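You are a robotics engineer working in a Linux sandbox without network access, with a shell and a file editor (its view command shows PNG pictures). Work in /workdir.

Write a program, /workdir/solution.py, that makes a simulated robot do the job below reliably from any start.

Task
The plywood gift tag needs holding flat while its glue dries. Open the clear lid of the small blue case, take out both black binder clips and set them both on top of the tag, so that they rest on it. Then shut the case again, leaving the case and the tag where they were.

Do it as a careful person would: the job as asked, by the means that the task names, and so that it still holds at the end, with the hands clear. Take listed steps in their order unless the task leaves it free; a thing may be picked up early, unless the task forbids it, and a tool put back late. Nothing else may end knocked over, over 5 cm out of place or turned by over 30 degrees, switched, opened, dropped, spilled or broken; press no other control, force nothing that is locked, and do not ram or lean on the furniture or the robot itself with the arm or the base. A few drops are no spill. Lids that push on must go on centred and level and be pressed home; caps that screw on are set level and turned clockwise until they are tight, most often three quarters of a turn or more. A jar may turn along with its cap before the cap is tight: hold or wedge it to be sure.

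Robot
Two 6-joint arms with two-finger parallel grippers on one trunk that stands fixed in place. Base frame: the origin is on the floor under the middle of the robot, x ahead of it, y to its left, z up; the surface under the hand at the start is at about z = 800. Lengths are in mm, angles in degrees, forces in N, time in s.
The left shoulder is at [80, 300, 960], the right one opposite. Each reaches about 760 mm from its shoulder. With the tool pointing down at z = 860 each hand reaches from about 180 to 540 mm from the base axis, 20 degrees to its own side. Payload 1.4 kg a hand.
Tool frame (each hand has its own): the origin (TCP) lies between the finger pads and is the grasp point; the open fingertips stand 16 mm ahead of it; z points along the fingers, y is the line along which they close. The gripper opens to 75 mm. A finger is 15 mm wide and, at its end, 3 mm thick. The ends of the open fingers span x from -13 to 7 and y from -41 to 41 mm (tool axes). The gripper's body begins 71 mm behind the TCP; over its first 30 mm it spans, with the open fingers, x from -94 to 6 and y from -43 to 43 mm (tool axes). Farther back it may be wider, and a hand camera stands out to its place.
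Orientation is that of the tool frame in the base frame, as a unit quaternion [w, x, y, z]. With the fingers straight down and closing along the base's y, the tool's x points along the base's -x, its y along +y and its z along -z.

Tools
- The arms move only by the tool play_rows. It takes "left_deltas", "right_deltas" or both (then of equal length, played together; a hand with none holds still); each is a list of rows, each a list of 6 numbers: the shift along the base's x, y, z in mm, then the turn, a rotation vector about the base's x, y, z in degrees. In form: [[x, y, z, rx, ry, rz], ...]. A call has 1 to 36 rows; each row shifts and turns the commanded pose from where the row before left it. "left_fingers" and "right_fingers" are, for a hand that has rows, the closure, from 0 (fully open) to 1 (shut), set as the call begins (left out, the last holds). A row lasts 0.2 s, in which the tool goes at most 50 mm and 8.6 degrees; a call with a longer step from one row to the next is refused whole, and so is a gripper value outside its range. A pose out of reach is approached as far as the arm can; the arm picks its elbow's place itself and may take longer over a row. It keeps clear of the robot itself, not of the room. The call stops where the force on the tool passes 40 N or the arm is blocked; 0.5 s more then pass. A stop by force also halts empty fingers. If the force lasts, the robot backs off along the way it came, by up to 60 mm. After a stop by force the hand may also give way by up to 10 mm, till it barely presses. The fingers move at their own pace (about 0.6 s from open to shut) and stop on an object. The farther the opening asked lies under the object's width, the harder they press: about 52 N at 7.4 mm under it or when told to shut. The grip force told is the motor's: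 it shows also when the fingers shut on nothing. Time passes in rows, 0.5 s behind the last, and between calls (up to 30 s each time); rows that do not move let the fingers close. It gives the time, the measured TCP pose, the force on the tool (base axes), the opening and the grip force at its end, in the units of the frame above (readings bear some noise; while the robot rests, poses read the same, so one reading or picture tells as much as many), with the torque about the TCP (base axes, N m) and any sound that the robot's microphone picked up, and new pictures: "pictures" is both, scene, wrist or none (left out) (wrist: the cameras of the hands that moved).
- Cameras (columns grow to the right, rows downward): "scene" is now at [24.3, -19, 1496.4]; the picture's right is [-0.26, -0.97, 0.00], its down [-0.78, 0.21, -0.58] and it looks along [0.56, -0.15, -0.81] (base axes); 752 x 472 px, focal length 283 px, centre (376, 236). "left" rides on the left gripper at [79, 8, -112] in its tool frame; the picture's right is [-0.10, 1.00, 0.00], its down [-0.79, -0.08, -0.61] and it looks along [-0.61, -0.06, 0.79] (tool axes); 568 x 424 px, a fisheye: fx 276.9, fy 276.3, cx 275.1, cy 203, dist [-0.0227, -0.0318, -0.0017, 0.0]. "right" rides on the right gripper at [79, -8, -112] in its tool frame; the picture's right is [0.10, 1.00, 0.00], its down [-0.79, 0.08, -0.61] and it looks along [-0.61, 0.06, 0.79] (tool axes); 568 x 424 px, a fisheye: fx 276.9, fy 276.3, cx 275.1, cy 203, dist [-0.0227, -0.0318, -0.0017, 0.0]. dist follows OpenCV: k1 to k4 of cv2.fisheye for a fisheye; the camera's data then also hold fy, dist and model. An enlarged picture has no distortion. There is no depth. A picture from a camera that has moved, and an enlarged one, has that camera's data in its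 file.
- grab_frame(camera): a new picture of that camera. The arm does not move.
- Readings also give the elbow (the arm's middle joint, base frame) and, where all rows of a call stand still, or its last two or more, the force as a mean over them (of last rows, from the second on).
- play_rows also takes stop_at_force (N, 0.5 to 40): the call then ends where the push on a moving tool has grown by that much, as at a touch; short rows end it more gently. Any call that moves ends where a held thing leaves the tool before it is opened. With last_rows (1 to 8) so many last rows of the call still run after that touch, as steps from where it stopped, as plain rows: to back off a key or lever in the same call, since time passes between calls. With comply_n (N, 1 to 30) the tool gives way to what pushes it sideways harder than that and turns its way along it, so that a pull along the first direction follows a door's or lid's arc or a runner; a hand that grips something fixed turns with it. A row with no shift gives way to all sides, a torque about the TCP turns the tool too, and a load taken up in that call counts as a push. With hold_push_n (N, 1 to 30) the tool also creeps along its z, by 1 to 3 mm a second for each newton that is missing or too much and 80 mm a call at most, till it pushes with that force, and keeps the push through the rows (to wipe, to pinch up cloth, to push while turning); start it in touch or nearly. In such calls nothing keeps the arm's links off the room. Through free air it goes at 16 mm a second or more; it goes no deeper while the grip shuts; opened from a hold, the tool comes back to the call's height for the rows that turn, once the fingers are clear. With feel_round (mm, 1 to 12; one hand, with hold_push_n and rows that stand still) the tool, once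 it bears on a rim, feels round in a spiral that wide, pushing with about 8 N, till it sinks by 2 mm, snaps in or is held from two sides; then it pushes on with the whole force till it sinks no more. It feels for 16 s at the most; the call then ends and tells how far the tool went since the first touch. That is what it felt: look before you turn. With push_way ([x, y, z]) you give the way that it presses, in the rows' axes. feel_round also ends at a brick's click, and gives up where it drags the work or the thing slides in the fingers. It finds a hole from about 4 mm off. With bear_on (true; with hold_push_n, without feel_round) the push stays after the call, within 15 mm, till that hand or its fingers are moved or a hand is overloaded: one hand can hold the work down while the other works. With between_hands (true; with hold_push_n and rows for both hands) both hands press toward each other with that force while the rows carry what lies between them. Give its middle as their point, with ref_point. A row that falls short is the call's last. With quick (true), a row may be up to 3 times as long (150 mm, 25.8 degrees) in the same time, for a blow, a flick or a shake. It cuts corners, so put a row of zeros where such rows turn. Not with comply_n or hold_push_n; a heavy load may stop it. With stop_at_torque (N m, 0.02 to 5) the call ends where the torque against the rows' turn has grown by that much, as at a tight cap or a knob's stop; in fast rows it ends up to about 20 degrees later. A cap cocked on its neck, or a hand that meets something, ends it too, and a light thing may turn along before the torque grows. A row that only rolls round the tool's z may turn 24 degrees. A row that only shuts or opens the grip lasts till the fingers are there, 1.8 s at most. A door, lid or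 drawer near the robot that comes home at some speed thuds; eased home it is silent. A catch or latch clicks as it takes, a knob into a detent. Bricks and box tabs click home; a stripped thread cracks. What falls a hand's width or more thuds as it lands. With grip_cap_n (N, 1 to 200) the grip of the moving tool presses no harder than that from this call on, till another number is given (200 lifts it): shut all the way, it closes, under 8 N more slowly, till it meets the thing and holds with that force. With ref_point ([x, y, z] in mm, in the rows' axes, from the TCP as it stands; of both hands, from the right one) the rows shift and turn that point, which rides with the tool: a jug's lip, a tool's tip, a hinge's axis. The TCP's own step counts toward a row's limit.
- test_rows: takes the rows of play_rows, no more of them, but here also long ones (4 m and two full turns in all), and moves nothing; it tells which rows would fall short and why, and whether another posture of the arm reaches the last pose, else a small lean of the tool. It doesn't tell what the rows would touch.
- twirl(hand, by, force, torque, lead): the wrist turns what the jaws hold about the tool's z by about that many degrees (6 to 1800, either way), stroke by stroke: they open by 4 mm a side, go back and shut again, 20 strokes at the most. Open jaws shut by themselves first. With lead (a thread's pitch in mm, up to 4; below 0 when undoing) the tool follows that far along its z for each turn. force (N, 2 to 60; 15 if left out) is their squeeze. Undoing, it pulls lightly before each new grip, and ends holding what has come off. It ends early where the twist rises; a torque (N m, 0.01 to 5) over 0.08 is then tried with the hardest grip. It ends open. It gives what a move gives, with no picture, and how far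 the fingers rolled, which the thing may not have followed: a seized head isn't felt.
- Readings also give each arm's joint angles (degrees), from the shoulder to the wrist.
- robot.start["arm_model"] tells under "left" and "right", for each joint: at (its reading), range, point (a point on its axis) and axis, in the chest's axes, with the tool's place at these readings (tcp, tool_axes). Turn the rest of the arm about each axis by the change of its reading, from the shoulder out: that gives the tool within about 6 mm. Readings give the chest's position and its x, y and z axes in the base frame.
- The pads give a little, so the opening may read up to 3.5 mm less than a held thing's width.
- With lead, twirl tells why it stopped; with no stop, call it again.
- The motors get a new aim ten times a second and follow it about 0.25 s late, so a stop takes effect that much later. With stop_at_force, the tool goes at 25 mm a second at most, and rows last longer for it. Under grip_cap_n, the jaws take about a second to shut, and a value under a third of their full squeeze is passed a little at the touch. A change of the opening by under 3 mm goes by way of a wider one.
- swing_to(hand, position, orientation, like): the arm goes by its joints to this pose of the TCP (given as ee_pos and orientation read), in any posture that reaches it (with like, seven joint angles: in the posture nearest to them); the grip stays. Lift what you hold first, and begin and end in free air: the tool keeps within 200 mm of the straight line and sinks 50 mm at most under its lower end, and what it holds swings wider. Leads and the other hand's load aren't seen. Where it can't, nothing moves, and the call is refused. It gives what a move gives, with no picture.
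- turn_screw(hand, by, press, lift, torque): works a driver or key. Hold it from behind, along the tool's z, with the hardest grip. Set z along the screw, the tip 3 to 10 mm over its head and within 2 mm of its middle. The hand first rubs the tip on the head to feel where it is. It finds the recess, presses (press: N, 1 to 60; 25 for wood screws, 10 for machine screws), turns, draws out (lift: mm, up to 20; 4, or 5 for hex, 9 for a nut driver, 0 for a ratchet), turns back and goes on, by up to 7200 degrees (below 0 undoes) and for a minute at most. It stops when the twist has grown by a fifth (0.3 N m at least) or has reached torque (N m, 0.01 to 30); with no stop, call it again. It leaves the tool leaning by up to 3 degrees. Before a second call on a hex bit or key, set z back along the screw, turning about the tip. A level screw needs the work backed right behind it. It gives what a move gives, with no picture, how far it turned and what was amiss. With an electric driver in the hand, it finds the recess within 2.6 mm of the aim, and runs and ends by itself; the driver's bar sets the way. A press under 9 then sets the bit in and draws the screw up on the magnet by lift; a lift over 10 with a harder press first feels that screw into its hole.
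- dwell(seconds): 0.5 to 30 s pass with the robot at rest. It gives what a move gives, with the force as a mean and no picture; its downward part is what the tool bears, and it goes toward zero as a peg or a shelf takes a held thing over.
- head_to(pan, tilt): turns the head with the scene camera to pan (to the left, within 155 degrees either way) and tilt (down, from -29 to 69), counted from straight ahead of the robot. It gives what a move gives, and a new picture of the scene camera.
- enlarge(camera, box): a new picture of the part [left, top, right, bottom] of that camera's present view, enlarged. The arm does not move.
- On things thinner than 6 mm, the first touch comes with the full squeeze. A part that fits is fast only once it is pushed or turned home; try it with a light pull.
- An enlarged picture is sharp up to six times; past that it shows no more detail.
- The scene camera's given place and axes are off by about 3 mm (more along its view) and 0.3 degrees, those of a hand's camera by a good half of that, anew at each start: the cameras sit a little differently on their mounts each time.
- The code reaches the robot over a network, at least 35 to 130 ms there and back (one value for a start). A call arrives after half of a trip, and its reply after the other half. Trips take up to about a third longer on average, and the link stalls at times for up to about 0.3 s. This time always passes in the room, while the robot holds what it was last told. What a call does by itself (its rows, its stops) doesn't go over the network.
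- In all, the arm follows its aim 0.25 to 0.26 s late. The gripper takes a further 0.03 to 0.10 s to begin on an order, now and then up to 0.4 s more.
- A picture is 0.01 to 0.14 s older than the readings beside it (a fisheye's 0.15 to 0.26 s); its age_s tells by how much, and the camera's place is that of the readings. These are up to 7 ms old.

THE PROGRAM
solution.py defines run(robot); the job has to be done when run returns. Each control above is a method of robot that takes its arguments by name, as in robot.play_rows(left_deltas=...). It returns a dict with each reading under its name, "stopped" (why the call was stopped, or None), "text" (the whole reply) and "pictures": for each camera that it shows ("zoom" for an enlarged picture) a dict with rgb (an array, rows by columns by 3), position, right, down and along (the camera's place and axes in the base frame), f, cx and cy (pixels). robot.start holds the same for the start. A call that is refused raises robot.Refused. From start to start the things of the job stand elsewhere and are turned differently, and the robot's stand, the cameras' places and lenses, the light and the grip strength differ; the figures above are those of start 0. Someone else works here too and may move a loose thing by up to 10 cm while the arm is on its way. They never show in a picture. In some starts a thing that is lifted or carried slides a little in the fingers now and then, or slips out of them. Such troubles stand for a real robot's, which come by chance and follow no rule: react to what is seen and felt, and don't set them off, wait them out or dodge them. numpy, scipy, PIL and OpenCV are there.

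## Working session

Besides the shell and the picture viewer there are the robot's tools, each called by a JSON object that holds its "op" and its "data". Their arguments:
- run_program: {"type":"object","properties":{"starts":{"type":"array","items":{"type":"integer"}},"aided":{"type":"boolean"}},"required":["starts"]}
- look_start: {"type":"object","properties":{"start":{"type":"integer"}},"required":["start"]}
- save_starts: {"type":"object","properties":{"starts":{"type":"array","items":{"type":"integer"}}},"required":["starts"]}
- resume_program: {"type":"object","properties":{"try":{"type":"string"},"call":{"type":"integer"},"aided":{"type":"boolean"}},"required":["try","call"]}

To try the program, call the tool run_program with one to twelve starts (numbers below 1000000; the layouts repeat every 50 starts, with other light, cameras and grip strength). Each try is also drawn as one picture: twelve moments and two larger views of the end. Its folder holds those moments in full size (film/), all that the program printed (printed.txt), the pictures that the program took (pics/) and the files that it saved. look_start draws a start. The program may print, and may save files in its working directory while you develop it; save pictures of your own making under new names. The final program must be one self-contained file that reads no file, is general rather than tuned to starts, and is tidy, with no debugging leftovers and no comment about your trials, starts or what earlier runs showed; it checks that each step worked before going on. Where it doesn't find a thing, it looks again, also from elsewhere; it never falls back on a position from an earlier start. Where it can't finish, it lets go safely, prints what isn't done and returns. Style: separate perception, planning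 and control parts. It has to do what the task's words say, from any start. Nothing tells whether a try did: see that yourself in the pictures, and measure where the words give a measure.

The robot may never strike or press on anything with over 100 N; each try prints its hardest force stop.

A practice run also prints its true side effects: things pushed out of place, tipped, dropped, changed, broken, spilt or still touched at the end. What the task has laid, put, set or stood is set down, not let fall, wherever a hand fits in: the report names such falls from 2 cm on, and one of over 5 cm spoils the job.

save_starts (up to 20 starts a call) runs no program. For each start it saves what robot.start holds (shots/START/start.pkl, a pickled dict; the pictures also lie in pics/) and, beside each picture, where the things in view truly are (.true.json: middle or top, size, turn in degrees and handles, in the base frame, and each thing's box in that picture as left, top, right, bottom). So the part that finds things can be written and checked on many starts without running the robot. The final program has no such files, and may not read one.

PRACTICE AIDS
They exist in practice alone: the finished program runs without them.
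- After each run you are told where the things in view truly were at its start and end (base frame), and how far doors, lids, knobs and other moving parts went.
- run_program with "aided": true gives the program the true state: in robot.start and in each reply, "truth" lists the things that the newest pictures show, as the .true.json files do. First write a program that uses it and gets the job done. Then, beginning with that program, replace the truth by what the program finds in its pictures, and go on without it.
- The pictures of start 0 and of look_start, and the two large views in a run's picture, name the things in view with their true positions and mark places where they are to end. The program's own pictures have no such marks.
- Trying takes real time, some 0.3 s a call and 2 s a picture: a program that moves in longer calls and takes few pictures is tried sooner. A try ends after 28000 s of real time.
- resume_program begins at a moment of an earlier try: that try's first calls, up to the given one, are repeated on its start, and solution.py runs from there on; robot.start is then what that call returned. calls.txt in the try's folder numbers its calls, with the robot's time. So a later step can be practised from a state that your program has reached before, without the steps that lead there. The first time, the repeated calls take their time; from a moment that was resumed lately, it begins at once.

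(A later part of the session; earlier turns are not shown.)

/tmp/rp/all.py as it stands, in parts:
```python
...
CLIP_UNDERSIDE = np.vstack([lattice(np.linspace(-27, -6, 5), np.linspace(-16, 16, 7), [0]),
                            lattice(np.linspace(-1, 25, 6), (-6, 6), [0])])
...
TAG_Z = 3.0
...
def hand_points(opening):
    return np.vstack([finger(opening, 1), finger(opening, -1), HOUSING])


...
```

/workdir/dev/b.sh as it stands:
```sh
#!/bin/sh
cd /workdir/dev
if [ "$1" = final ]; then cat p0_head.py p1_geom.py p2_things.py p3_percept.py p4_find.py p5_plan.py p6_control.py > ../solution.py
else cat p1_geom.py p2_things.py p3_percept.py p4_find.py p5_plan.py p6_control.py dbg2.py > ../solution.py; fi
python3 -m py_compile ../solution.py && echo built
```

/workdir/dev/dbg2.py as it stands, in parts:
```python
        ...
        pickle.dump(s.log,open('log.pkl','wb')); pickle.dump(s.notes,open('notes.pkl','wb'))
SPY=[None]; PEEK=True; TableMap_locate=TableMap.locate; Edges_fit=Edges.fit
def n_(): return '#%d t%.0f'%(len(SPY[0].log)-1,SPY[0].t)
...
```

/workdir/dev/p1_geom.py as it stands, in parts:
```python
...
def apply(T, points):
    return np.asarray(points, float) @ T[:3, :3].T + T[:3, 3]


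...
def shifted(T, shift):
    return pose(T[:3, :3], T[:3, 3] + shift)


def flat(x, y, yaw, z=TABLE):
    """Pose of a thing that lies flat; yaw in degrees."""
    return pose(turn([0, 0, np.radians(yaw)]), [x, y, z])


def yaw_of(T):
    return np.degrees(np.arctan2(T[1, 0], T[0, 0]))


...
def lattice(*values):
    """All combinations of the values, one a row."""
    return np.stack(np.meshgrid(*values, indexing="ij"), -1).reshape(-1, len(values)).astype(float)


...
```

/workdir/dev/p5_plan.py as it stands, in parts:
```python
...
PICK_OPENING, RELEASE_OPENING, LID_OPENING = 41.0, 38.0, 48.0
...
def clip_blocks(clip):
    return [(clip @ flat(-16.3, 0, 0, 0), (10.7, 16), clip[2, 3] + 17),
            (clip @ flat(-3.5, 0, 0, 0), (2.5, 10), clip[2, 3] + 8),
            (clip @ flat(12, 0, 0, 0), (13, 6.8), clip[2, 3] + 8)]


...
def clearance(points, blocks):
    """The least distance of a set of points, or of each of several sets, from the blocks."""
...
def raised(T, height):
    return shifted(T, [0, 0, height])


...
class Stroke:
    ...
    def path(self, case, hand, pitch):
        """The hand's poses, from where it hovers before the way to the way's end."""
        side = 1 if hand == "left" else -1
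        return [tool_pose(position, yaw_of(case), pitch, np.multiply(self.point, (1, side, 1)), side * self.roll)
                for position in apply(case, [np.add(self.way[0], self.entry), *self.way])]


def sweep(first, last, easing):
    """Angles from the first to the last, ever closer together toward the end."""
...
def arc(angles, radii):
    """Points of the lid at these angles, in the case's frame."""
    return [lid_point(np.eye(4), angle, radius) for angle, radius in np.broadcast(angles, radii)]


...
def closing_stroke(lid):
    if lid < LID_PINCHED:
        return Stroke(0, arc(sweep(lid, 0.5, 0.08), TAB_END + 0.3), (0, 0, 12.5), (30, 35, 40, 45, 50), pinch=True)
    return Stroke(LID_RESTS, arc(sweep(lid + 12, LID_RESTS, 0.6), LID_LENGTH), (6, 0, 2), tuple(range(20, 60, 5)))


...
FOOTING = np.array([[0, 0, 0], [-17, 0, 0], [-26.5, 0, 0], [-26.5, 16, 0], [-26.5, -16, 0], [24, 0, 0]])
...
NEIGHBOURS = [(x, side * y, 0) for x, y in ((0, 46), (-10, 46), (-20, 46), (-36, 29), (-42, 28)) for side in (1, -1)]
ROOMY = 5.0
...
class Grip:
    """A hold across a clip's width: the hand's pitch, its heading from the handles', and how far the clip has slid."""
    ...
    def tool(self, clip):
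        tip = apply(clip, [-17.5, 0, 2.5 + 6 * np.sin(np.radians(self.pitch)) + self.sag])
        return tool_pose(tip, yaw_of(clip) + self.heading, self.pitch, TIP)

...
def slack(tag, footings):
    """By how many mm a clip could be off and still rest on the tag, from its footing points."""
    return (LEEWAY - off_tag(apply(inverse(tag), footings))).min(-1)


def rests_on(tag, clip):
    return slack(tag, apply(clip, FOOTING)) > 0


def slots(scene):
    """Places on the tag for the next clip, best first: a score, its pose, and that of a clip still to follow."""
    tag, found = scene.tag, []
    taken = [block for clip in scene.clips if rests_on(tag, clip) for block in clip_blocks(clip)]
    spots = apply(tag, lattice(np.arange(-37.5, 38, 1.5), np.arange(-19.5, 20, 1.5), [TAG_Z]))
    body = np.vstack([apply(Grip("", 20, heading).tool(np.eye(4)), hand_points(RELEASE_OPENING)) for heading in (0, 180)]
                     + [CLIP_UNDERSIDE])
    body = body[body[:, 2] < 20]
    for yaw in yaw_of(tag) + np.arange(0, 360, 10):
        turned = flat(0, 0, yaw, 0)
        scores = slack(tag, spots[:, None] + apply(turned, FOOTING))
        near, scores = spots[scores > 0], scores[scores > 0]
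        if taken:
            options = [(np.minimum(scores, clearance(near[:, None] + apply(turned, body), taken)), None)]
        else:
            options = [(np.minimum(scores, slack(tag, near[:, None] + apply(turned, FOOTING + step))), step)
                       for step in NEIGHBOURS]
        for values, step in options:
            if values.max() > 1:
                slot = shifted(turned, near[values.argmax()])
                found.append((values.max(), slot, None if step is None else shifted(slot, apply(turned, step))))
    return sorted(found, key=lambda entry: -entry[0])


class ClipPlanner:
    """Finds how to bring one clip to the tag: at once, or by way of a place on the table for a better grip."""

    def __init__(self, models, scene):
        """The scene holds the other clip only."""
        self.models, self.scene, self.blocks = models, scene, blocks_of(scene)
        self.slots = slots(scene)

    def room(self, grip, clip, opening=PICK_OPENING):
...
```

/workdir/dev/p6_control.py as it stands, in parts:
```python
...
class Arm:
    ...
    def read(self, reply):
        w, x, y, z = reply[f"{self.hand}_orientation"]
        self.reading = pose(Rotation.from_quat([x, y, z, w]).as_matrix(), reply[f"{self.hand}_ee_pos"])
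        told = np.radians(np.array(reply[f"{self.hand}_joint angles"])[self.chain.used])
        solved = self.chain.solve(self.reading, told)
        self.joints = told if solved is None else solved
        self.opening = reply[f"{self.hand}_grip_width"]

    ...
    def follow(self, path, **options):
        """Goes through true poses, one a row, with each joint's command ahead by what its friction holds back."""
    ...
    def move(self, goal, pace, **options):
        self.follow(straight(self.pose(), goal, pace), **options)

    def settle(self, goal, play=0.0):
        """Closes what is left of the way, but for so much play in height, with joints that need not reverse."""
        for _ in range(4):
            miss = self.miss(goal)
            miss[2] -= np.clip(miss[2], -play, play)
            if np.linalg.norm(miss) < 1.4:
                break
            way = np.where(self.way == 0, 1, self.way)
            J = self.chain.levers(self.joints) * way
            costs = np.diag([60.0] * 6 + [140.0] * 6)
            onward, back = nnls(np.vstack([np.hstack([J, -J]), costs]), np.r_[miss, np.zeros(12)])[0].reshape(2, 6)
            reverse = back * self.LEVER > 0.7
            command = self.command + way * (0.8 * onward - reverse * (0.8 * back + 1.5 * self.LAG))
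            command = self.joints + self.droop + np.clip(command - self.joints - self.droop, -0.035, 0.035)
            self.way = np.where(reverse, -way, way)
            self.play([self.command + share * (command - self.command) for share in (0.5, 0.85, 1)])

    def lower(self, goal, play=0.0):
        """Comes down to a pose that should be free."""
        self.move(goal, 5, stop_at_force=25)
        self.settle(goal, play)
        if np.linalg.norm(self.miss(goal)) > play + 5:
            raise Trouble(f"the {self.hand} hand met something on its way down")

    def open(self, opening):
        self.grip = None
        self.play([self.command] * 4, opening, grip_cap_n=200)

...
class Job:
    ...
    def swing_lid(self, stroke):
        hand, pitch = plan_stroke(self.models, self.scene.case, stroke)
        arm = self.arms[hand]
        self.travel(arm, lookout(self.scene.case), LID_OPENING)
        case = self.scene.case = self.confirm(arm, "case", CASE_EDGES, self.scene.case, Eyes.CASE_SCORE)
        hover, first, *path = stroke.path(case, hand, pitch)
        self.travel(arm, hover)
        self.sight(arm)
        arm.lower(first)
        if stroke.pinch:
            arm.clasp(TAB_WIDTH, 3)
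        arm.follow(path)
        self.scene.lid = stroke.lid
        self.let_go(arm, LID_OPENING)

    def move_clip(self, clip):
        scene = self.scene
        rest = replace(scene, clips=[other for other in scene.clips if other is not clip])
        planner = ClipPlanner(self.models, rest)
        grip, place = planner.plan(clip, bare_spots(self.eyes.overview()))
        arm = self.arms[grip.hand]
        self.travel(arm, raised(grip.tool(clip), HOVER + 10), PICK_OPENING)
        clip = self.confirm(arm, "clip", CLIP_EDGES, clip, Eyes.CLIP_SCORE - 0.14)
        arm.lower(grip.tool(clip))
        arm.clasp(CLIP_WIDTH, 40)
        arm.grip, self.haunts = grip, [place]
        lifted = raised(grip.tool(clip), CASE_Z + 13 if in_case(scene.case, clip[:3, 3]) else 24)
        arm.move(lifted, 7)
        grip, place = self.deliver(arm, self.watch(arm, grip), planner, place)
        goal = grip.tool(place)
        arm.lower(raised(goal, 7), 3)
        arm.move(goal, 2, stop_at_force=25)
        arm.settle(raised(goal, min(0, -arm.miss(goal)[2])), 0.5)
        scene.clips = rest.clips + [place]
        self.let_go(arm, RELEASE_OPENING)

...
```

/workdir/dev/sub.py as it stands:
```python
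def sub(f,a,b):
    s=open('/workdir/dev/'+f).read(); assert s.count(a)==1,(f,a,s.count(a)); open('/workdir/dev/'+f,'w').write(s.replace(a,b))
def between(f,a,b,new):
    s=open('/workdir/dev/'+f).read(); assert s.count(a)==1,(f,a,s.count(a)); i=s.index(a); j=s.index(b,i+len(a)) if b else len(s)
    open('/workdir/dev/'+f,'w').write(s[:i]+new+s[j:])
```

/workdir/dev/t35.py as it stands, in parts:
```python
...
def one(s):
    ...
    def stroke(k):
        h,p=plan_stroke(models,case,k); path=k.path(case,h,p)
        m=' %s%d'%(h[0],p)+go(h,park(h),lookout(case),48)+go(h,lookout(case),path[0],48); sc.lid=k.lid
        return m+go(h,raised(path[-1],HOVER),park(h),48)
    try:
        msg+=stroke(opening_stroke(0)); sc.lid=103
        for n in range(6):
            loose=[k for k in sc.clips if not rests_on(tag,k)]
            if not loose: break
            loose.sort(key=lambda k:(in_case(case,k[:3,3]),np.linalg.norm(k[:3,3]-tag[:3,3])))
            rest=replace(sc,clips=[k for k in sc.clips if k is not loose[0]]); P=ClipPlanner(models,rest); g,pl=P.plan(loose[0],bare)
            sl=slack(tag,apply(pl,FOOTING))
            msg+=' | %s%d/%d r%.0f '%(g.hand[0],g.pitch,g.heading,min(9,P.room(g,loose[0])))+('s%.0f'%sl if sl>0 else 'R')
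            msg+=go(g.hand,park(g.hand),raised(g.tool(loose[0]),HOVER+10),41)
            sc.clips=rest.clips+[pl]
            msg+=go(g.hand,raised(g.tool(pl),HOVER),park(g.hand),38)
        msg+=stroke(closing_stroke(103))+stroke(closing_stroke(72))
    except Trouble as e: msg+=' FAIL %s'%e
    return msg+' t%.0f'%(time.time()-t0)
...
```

View /workdir/m.png

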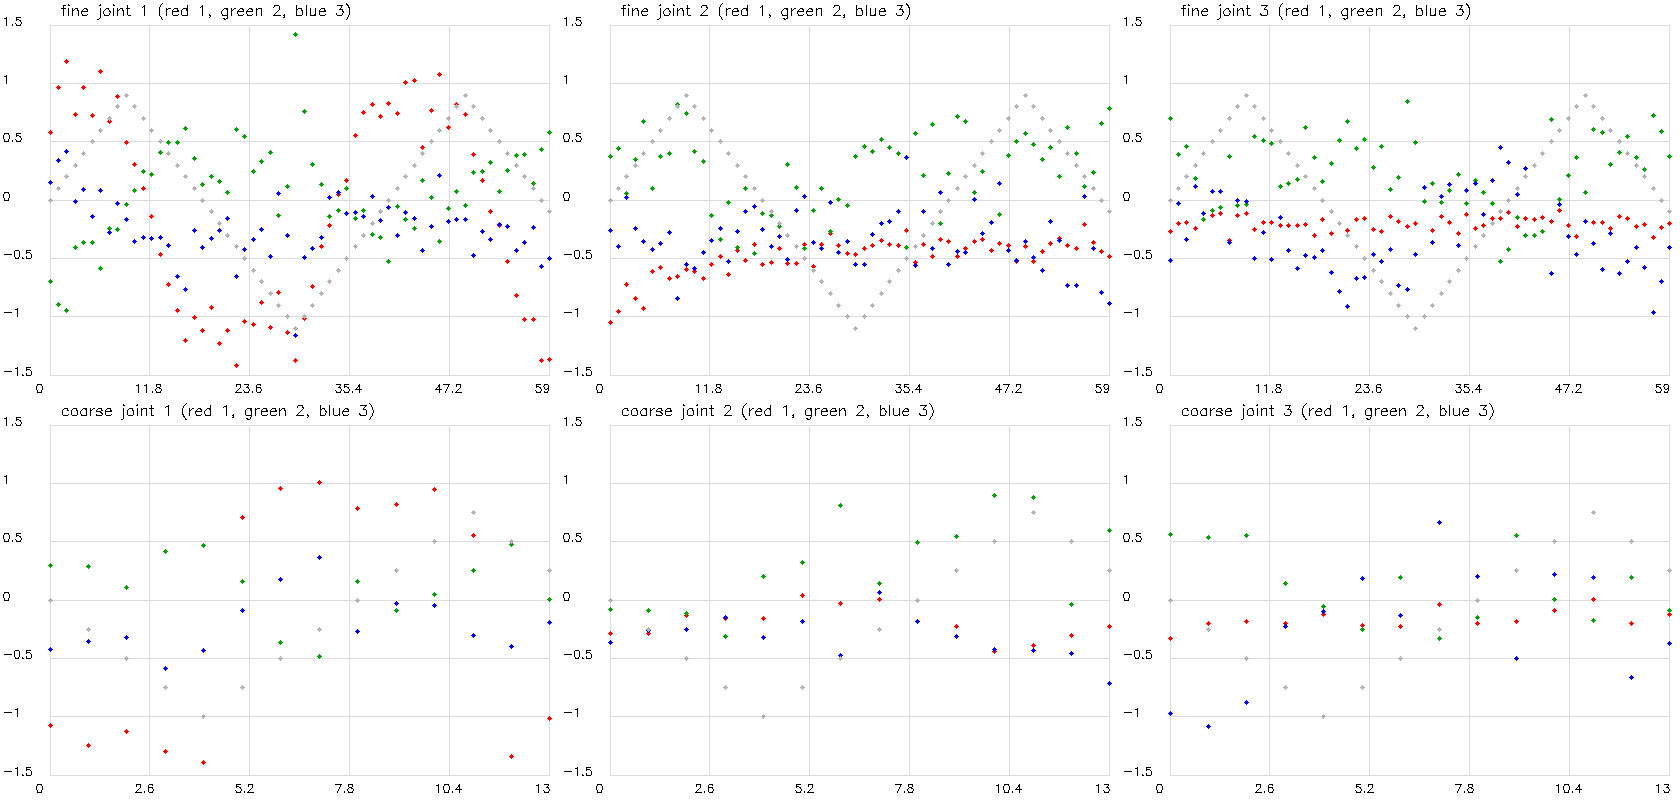

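```bash
cd /workdir/dev; cat > e.py <<'E'
exec(open('sub.py').read())
sub('p6_control.py','''        goal = grip.tool(place)
        arm.lower(raised(goal, 7), 3)
        arm.move(goal, 2, stop_at_force=25)
        arm.settle(raised(goal, min(0, -arm.miss(goal)[2])), 0.5)
''','''        arm.lower(raised(grip.tool(place), 2), 0.7)
''')
sub('p6_control.py','''        arm.follow(path)
        self.scene.lid = stroke.lid
''','''        arm.follow(path)
        if stroke.pinch:
            arm.settle(path[-1], 0.5)
        self.scene.lid = stroke.lid
''')
sub('p5_plan.py','arc(sweep(lid, 0.5, 0.08)','arc(sweep(lid, -0.5, 0.08)')
sub('p6_control.py','''        for _ in range(4):
            miss = self.miss(goal)''','''        for _ in range(6):
            miss = self.miss(goal)''')
between('p5_plan.py','def slots(scene):','class ClipPlanner','''def merit(tag, footings):
    """The slack of places on the tag, as far as it is of use, and less for those far from the tag's middle."""
    off_middle = np.linalg.norm(footings[..., 0, :2] - tag[:2, 3], axis=-1)
    return np.minimum(slack(tag, footings), ROOMY + 2) - 0.2 * np.maximum(off_middle - 22, 0)


def slots(scene):
    """Places on the tag for the next clip, best first: a score, its pose, and that of a clip still to follow."""
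    tag, found = scene.tag, []
    taken = [block for clip in scene.clips if rests_on(tag, clip) for block in clip_blocks(clip)]
    spots = apply(tag, lattice(np.arange(-37.5, 38, 1.5), np.arange(-19.5, 20, 1.5), [TAG_Z]))
    body = np.vstack([apply(Grip("", 20, way).tool(np.eye(4)), hand_points(RELEASE_OPENING)) for way in (0, 180)]
                     + [CLIP_UNDERSIDE])
    body = body[body[:, 2] < 20]
    for yaw in yaw_of(tag) + np.arange(0, 360, 10):
        turned = flat(0, 0, yaw, 0)
        scores = merit(tag, spots[:, None] + apply(turned, FOOTING))
        near, scores = spots[scores > 0], scores[scores > 0]
        if taken:
            options = [(clearance(near[:, None] + apply(turned, body), taken), None)]
        else:
            options = [(merit(tag, near[:, None] + apply(turned, FOOTING + step)), step) for step in NEIGHBOURS]
        for others, step in options:
            values = np.minimum(scores, others)
            best = (values + 0.01 * slack(tag, near[:, None] + apply(turned, FOOTING))).argmax()
            if values[best] > 1:
                slot = shifted(turned, near[best])
                found.append((values[best], slot, None if step is None else shifted(slot, apply(turned, step))))
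    return sorted(found, key=lambda entry: -entry[0])


''')
sub('dbg2.py','PEEK=True','PEEK=False')
E
python3 e.py; ./b.sh; sed -i "s/('s%.0f'%sl if sl>0 else 'R')/('s%.0f d%.0f'%(sl,np.linalg.norm(pl[:2,3]-tag[:2,3])) if sl>0 else 'R')/" t35.py; python3 t35.py 100 | cut -c1-140
```

```text
built
 0 [438 100] [ 443 -176] l60... | r20/0 r3 s7 d23.. | r25/0 r5 s7 d17.. l20... l30... t6
 1 [538 100] [ 460 -156] l60... | l20/0 r3 R.. | r20/0 r9 s7 d23.. | l20/0 r7 R.. | r20/0 r9 s7 d18.. l40... l30... t13
 2 [538 150] [ 452 -107] l60... | l20/0 r3 R.. | r20/0 r9 s7 d23.. | l25/0 r5 s6 d26.. l40... l30... t8
 3 [438 100] [479 -23] l60... | l20/0 r3 R.. | l35/0 r9 s6 d30.. | l20/0 r7 s10 d13.. l25... l30... t14
 4 [538 150] [ 531 -106] l60... | l20/0 r3 R.. | r20/0 r9 s7 d23.. | l20/0 r7 R.. | r25/0 r9 s7 d16.. l40... l30... t13
 5 [538  50] [472 -72] l60... | l25/0 r2 s7 d25.. | l25/0 r5 s8 d26.. l45... l35... t7
 6 [538 100] [416 -90] l60... | l20/0 r3 s5 d27.. | l20/0 r7 s6 d18.. l40... l30... t6
 7 [488  50] [ 511 -111] l60... | r20/0 r3 s7 d23.. | r25/0 r5 s7 d27.. l40... l30... t8
 8 [538 150] [485 -19] l60... | l20/0 r3 s5 d27.. | l20/0 r7 s6 d18.. l40... l30... t5
 9 [488  50] [ 440 -151] l60... | r15/0 r3 s7 d23.. | r25/0 r5 s7 d26.. l35... l30... t6
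10 [538  50] [ 582 -125] l60... | r25/0 r2 s7 d29.. | l25/0 r5 R.. | r20/0 r9 s8 d15.. l45... l35... t11
11 [438 100] [ 444 -195] l60... | r20/0 r3 s7 d23.. | r25/0 r5 s7 d17.. l25... l30... t6
12 [438 100] [ 354 -186] l60... | r20/0 r3 s7 d23.. | l20/0 r7 s7 d16.. l20... l30... t5
13 [538 150] [504  -4] l60... | l20/0 r3 s7 d29.. | l20/0 r7 s8 d15.. l40... l30... t5
14 [538 100] [ 472 -119] l60... | l20/0 r3 R.. | r20/0 r9 s7 d23.. | l25/0 r5 s8 d19.. l40... l30... t9
15 [488  50] [ 465 -182] l60... | r20/0 r3 s7 d23.. | r25/0 r5 s7 d17.. l35... l30... t6
16 [438 150] [ 413 -173] l60... | l20/0 r3 R.. | r20/0 r9 s7 d23.. | l20/0 r7 R.. | r20/0 r9 s7 d25.. l20... l30... t12
17 [488  50] [ 496 -114] l60... | r20/0 r3 s7 d23.. | r25/0 r5 s7 d25.. l35... l30... t6
18 [538 100] [ 470 -125] l60... | l20/0 r3 R.. | r20/0 r9 s7 d23.. | l25/0 r5 s7 d16.. l40... l30... t9
19 [538 100] [590 -53] l60... | l20/0 r3 R.. | r35/0 r9 s6 d30.. | l20/0 r7 R.. | r20/0 r9 s7 d17.. l40... l30... t16
20 [438 100] [364 -92] l60... | l20/0 r3 s7 d23.. | l20/0 r7 s7 d25.. l25... l30... t5
21 [538 100] [573 -59] l60... | l20/0 r3 R.. | r35/0 r9 s7 d23.. | l20/0 r7 R.. | r35/0 r9 s7 d25.. l40... l30... t17
22 [488 100] [523 -26] l60... | l20/0 r3 s6 d26.(6) | l20/0 r7 s6 d22.. l30... l30... t7
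23 [538  50] [ 547 -241] l60... | r25/0 r2 s7 d29.. | l25/0 r5 R.. | r20/0 r9 s7 d22.. l45... l35... t11
24 [538  50] [ 482 -211] l60... | r25/0 r2 s7 d25.. | l25/0 r5 R.. | r20/0 r9 s7 d20.. l45... l35... t11
25 [488 150] [361 -66] l60... | l20/0 r3 s7 d23.. | l20/0 r7 s7 d17.. l30... l30... t5
26 [488 150] [394 -70] l60... | l20/0 r3 s7 d23.. | l20/0 r7 s7 d18.. l30... l30... t5
27 [438 100] [367 -69] l60... | l20/0 r3 s7 d23.. | l20/0 r7 s7 d25.. l25... l30... t5
28 [488 100] [ 454 -189] l60... | l20/0 r3 R.. | r20/0 r9 s7 d23.. | l20/0 r7 R.. | r20/0 r9 s7 d18.. l30... l30... t13
29 [488 150] [ 392 -101] l60... | l20/0 r3 s7 d23.. | l20/0 r7 s7 d16.. l30... l30... t5
30 [538 150] [ 537 -167] l60... | l20/0 r3 R.. | r20/0 r9 s7 d25.. | l20/0 r7 R.. | r20/0 r9 s7 d20.. l40... l30... t14
31 [438 150] [376 -15] l60... | l20/0 r3 s7 d23.. | l20/0 r7 s7 d17.. l20... l30... t5
32 [488 100] [452 -32] l60... | l20/0 r3 s6 d29.. | l20/0 r7 s9 d14.. l30... l30... t6
33 [488 100] [ 544 -174] l60... | l20/0 r3 R.. | r20/0 r9 s7 d25.. | l20/0 r7 R.. | r20/0 r9 s7 d20.. l30... l30... t16
34 [438 100] [490 -46] l60... | r20/0 r3 s7 d23.. | l20/0 r7 s7 d16.. l25... l30... t5
```

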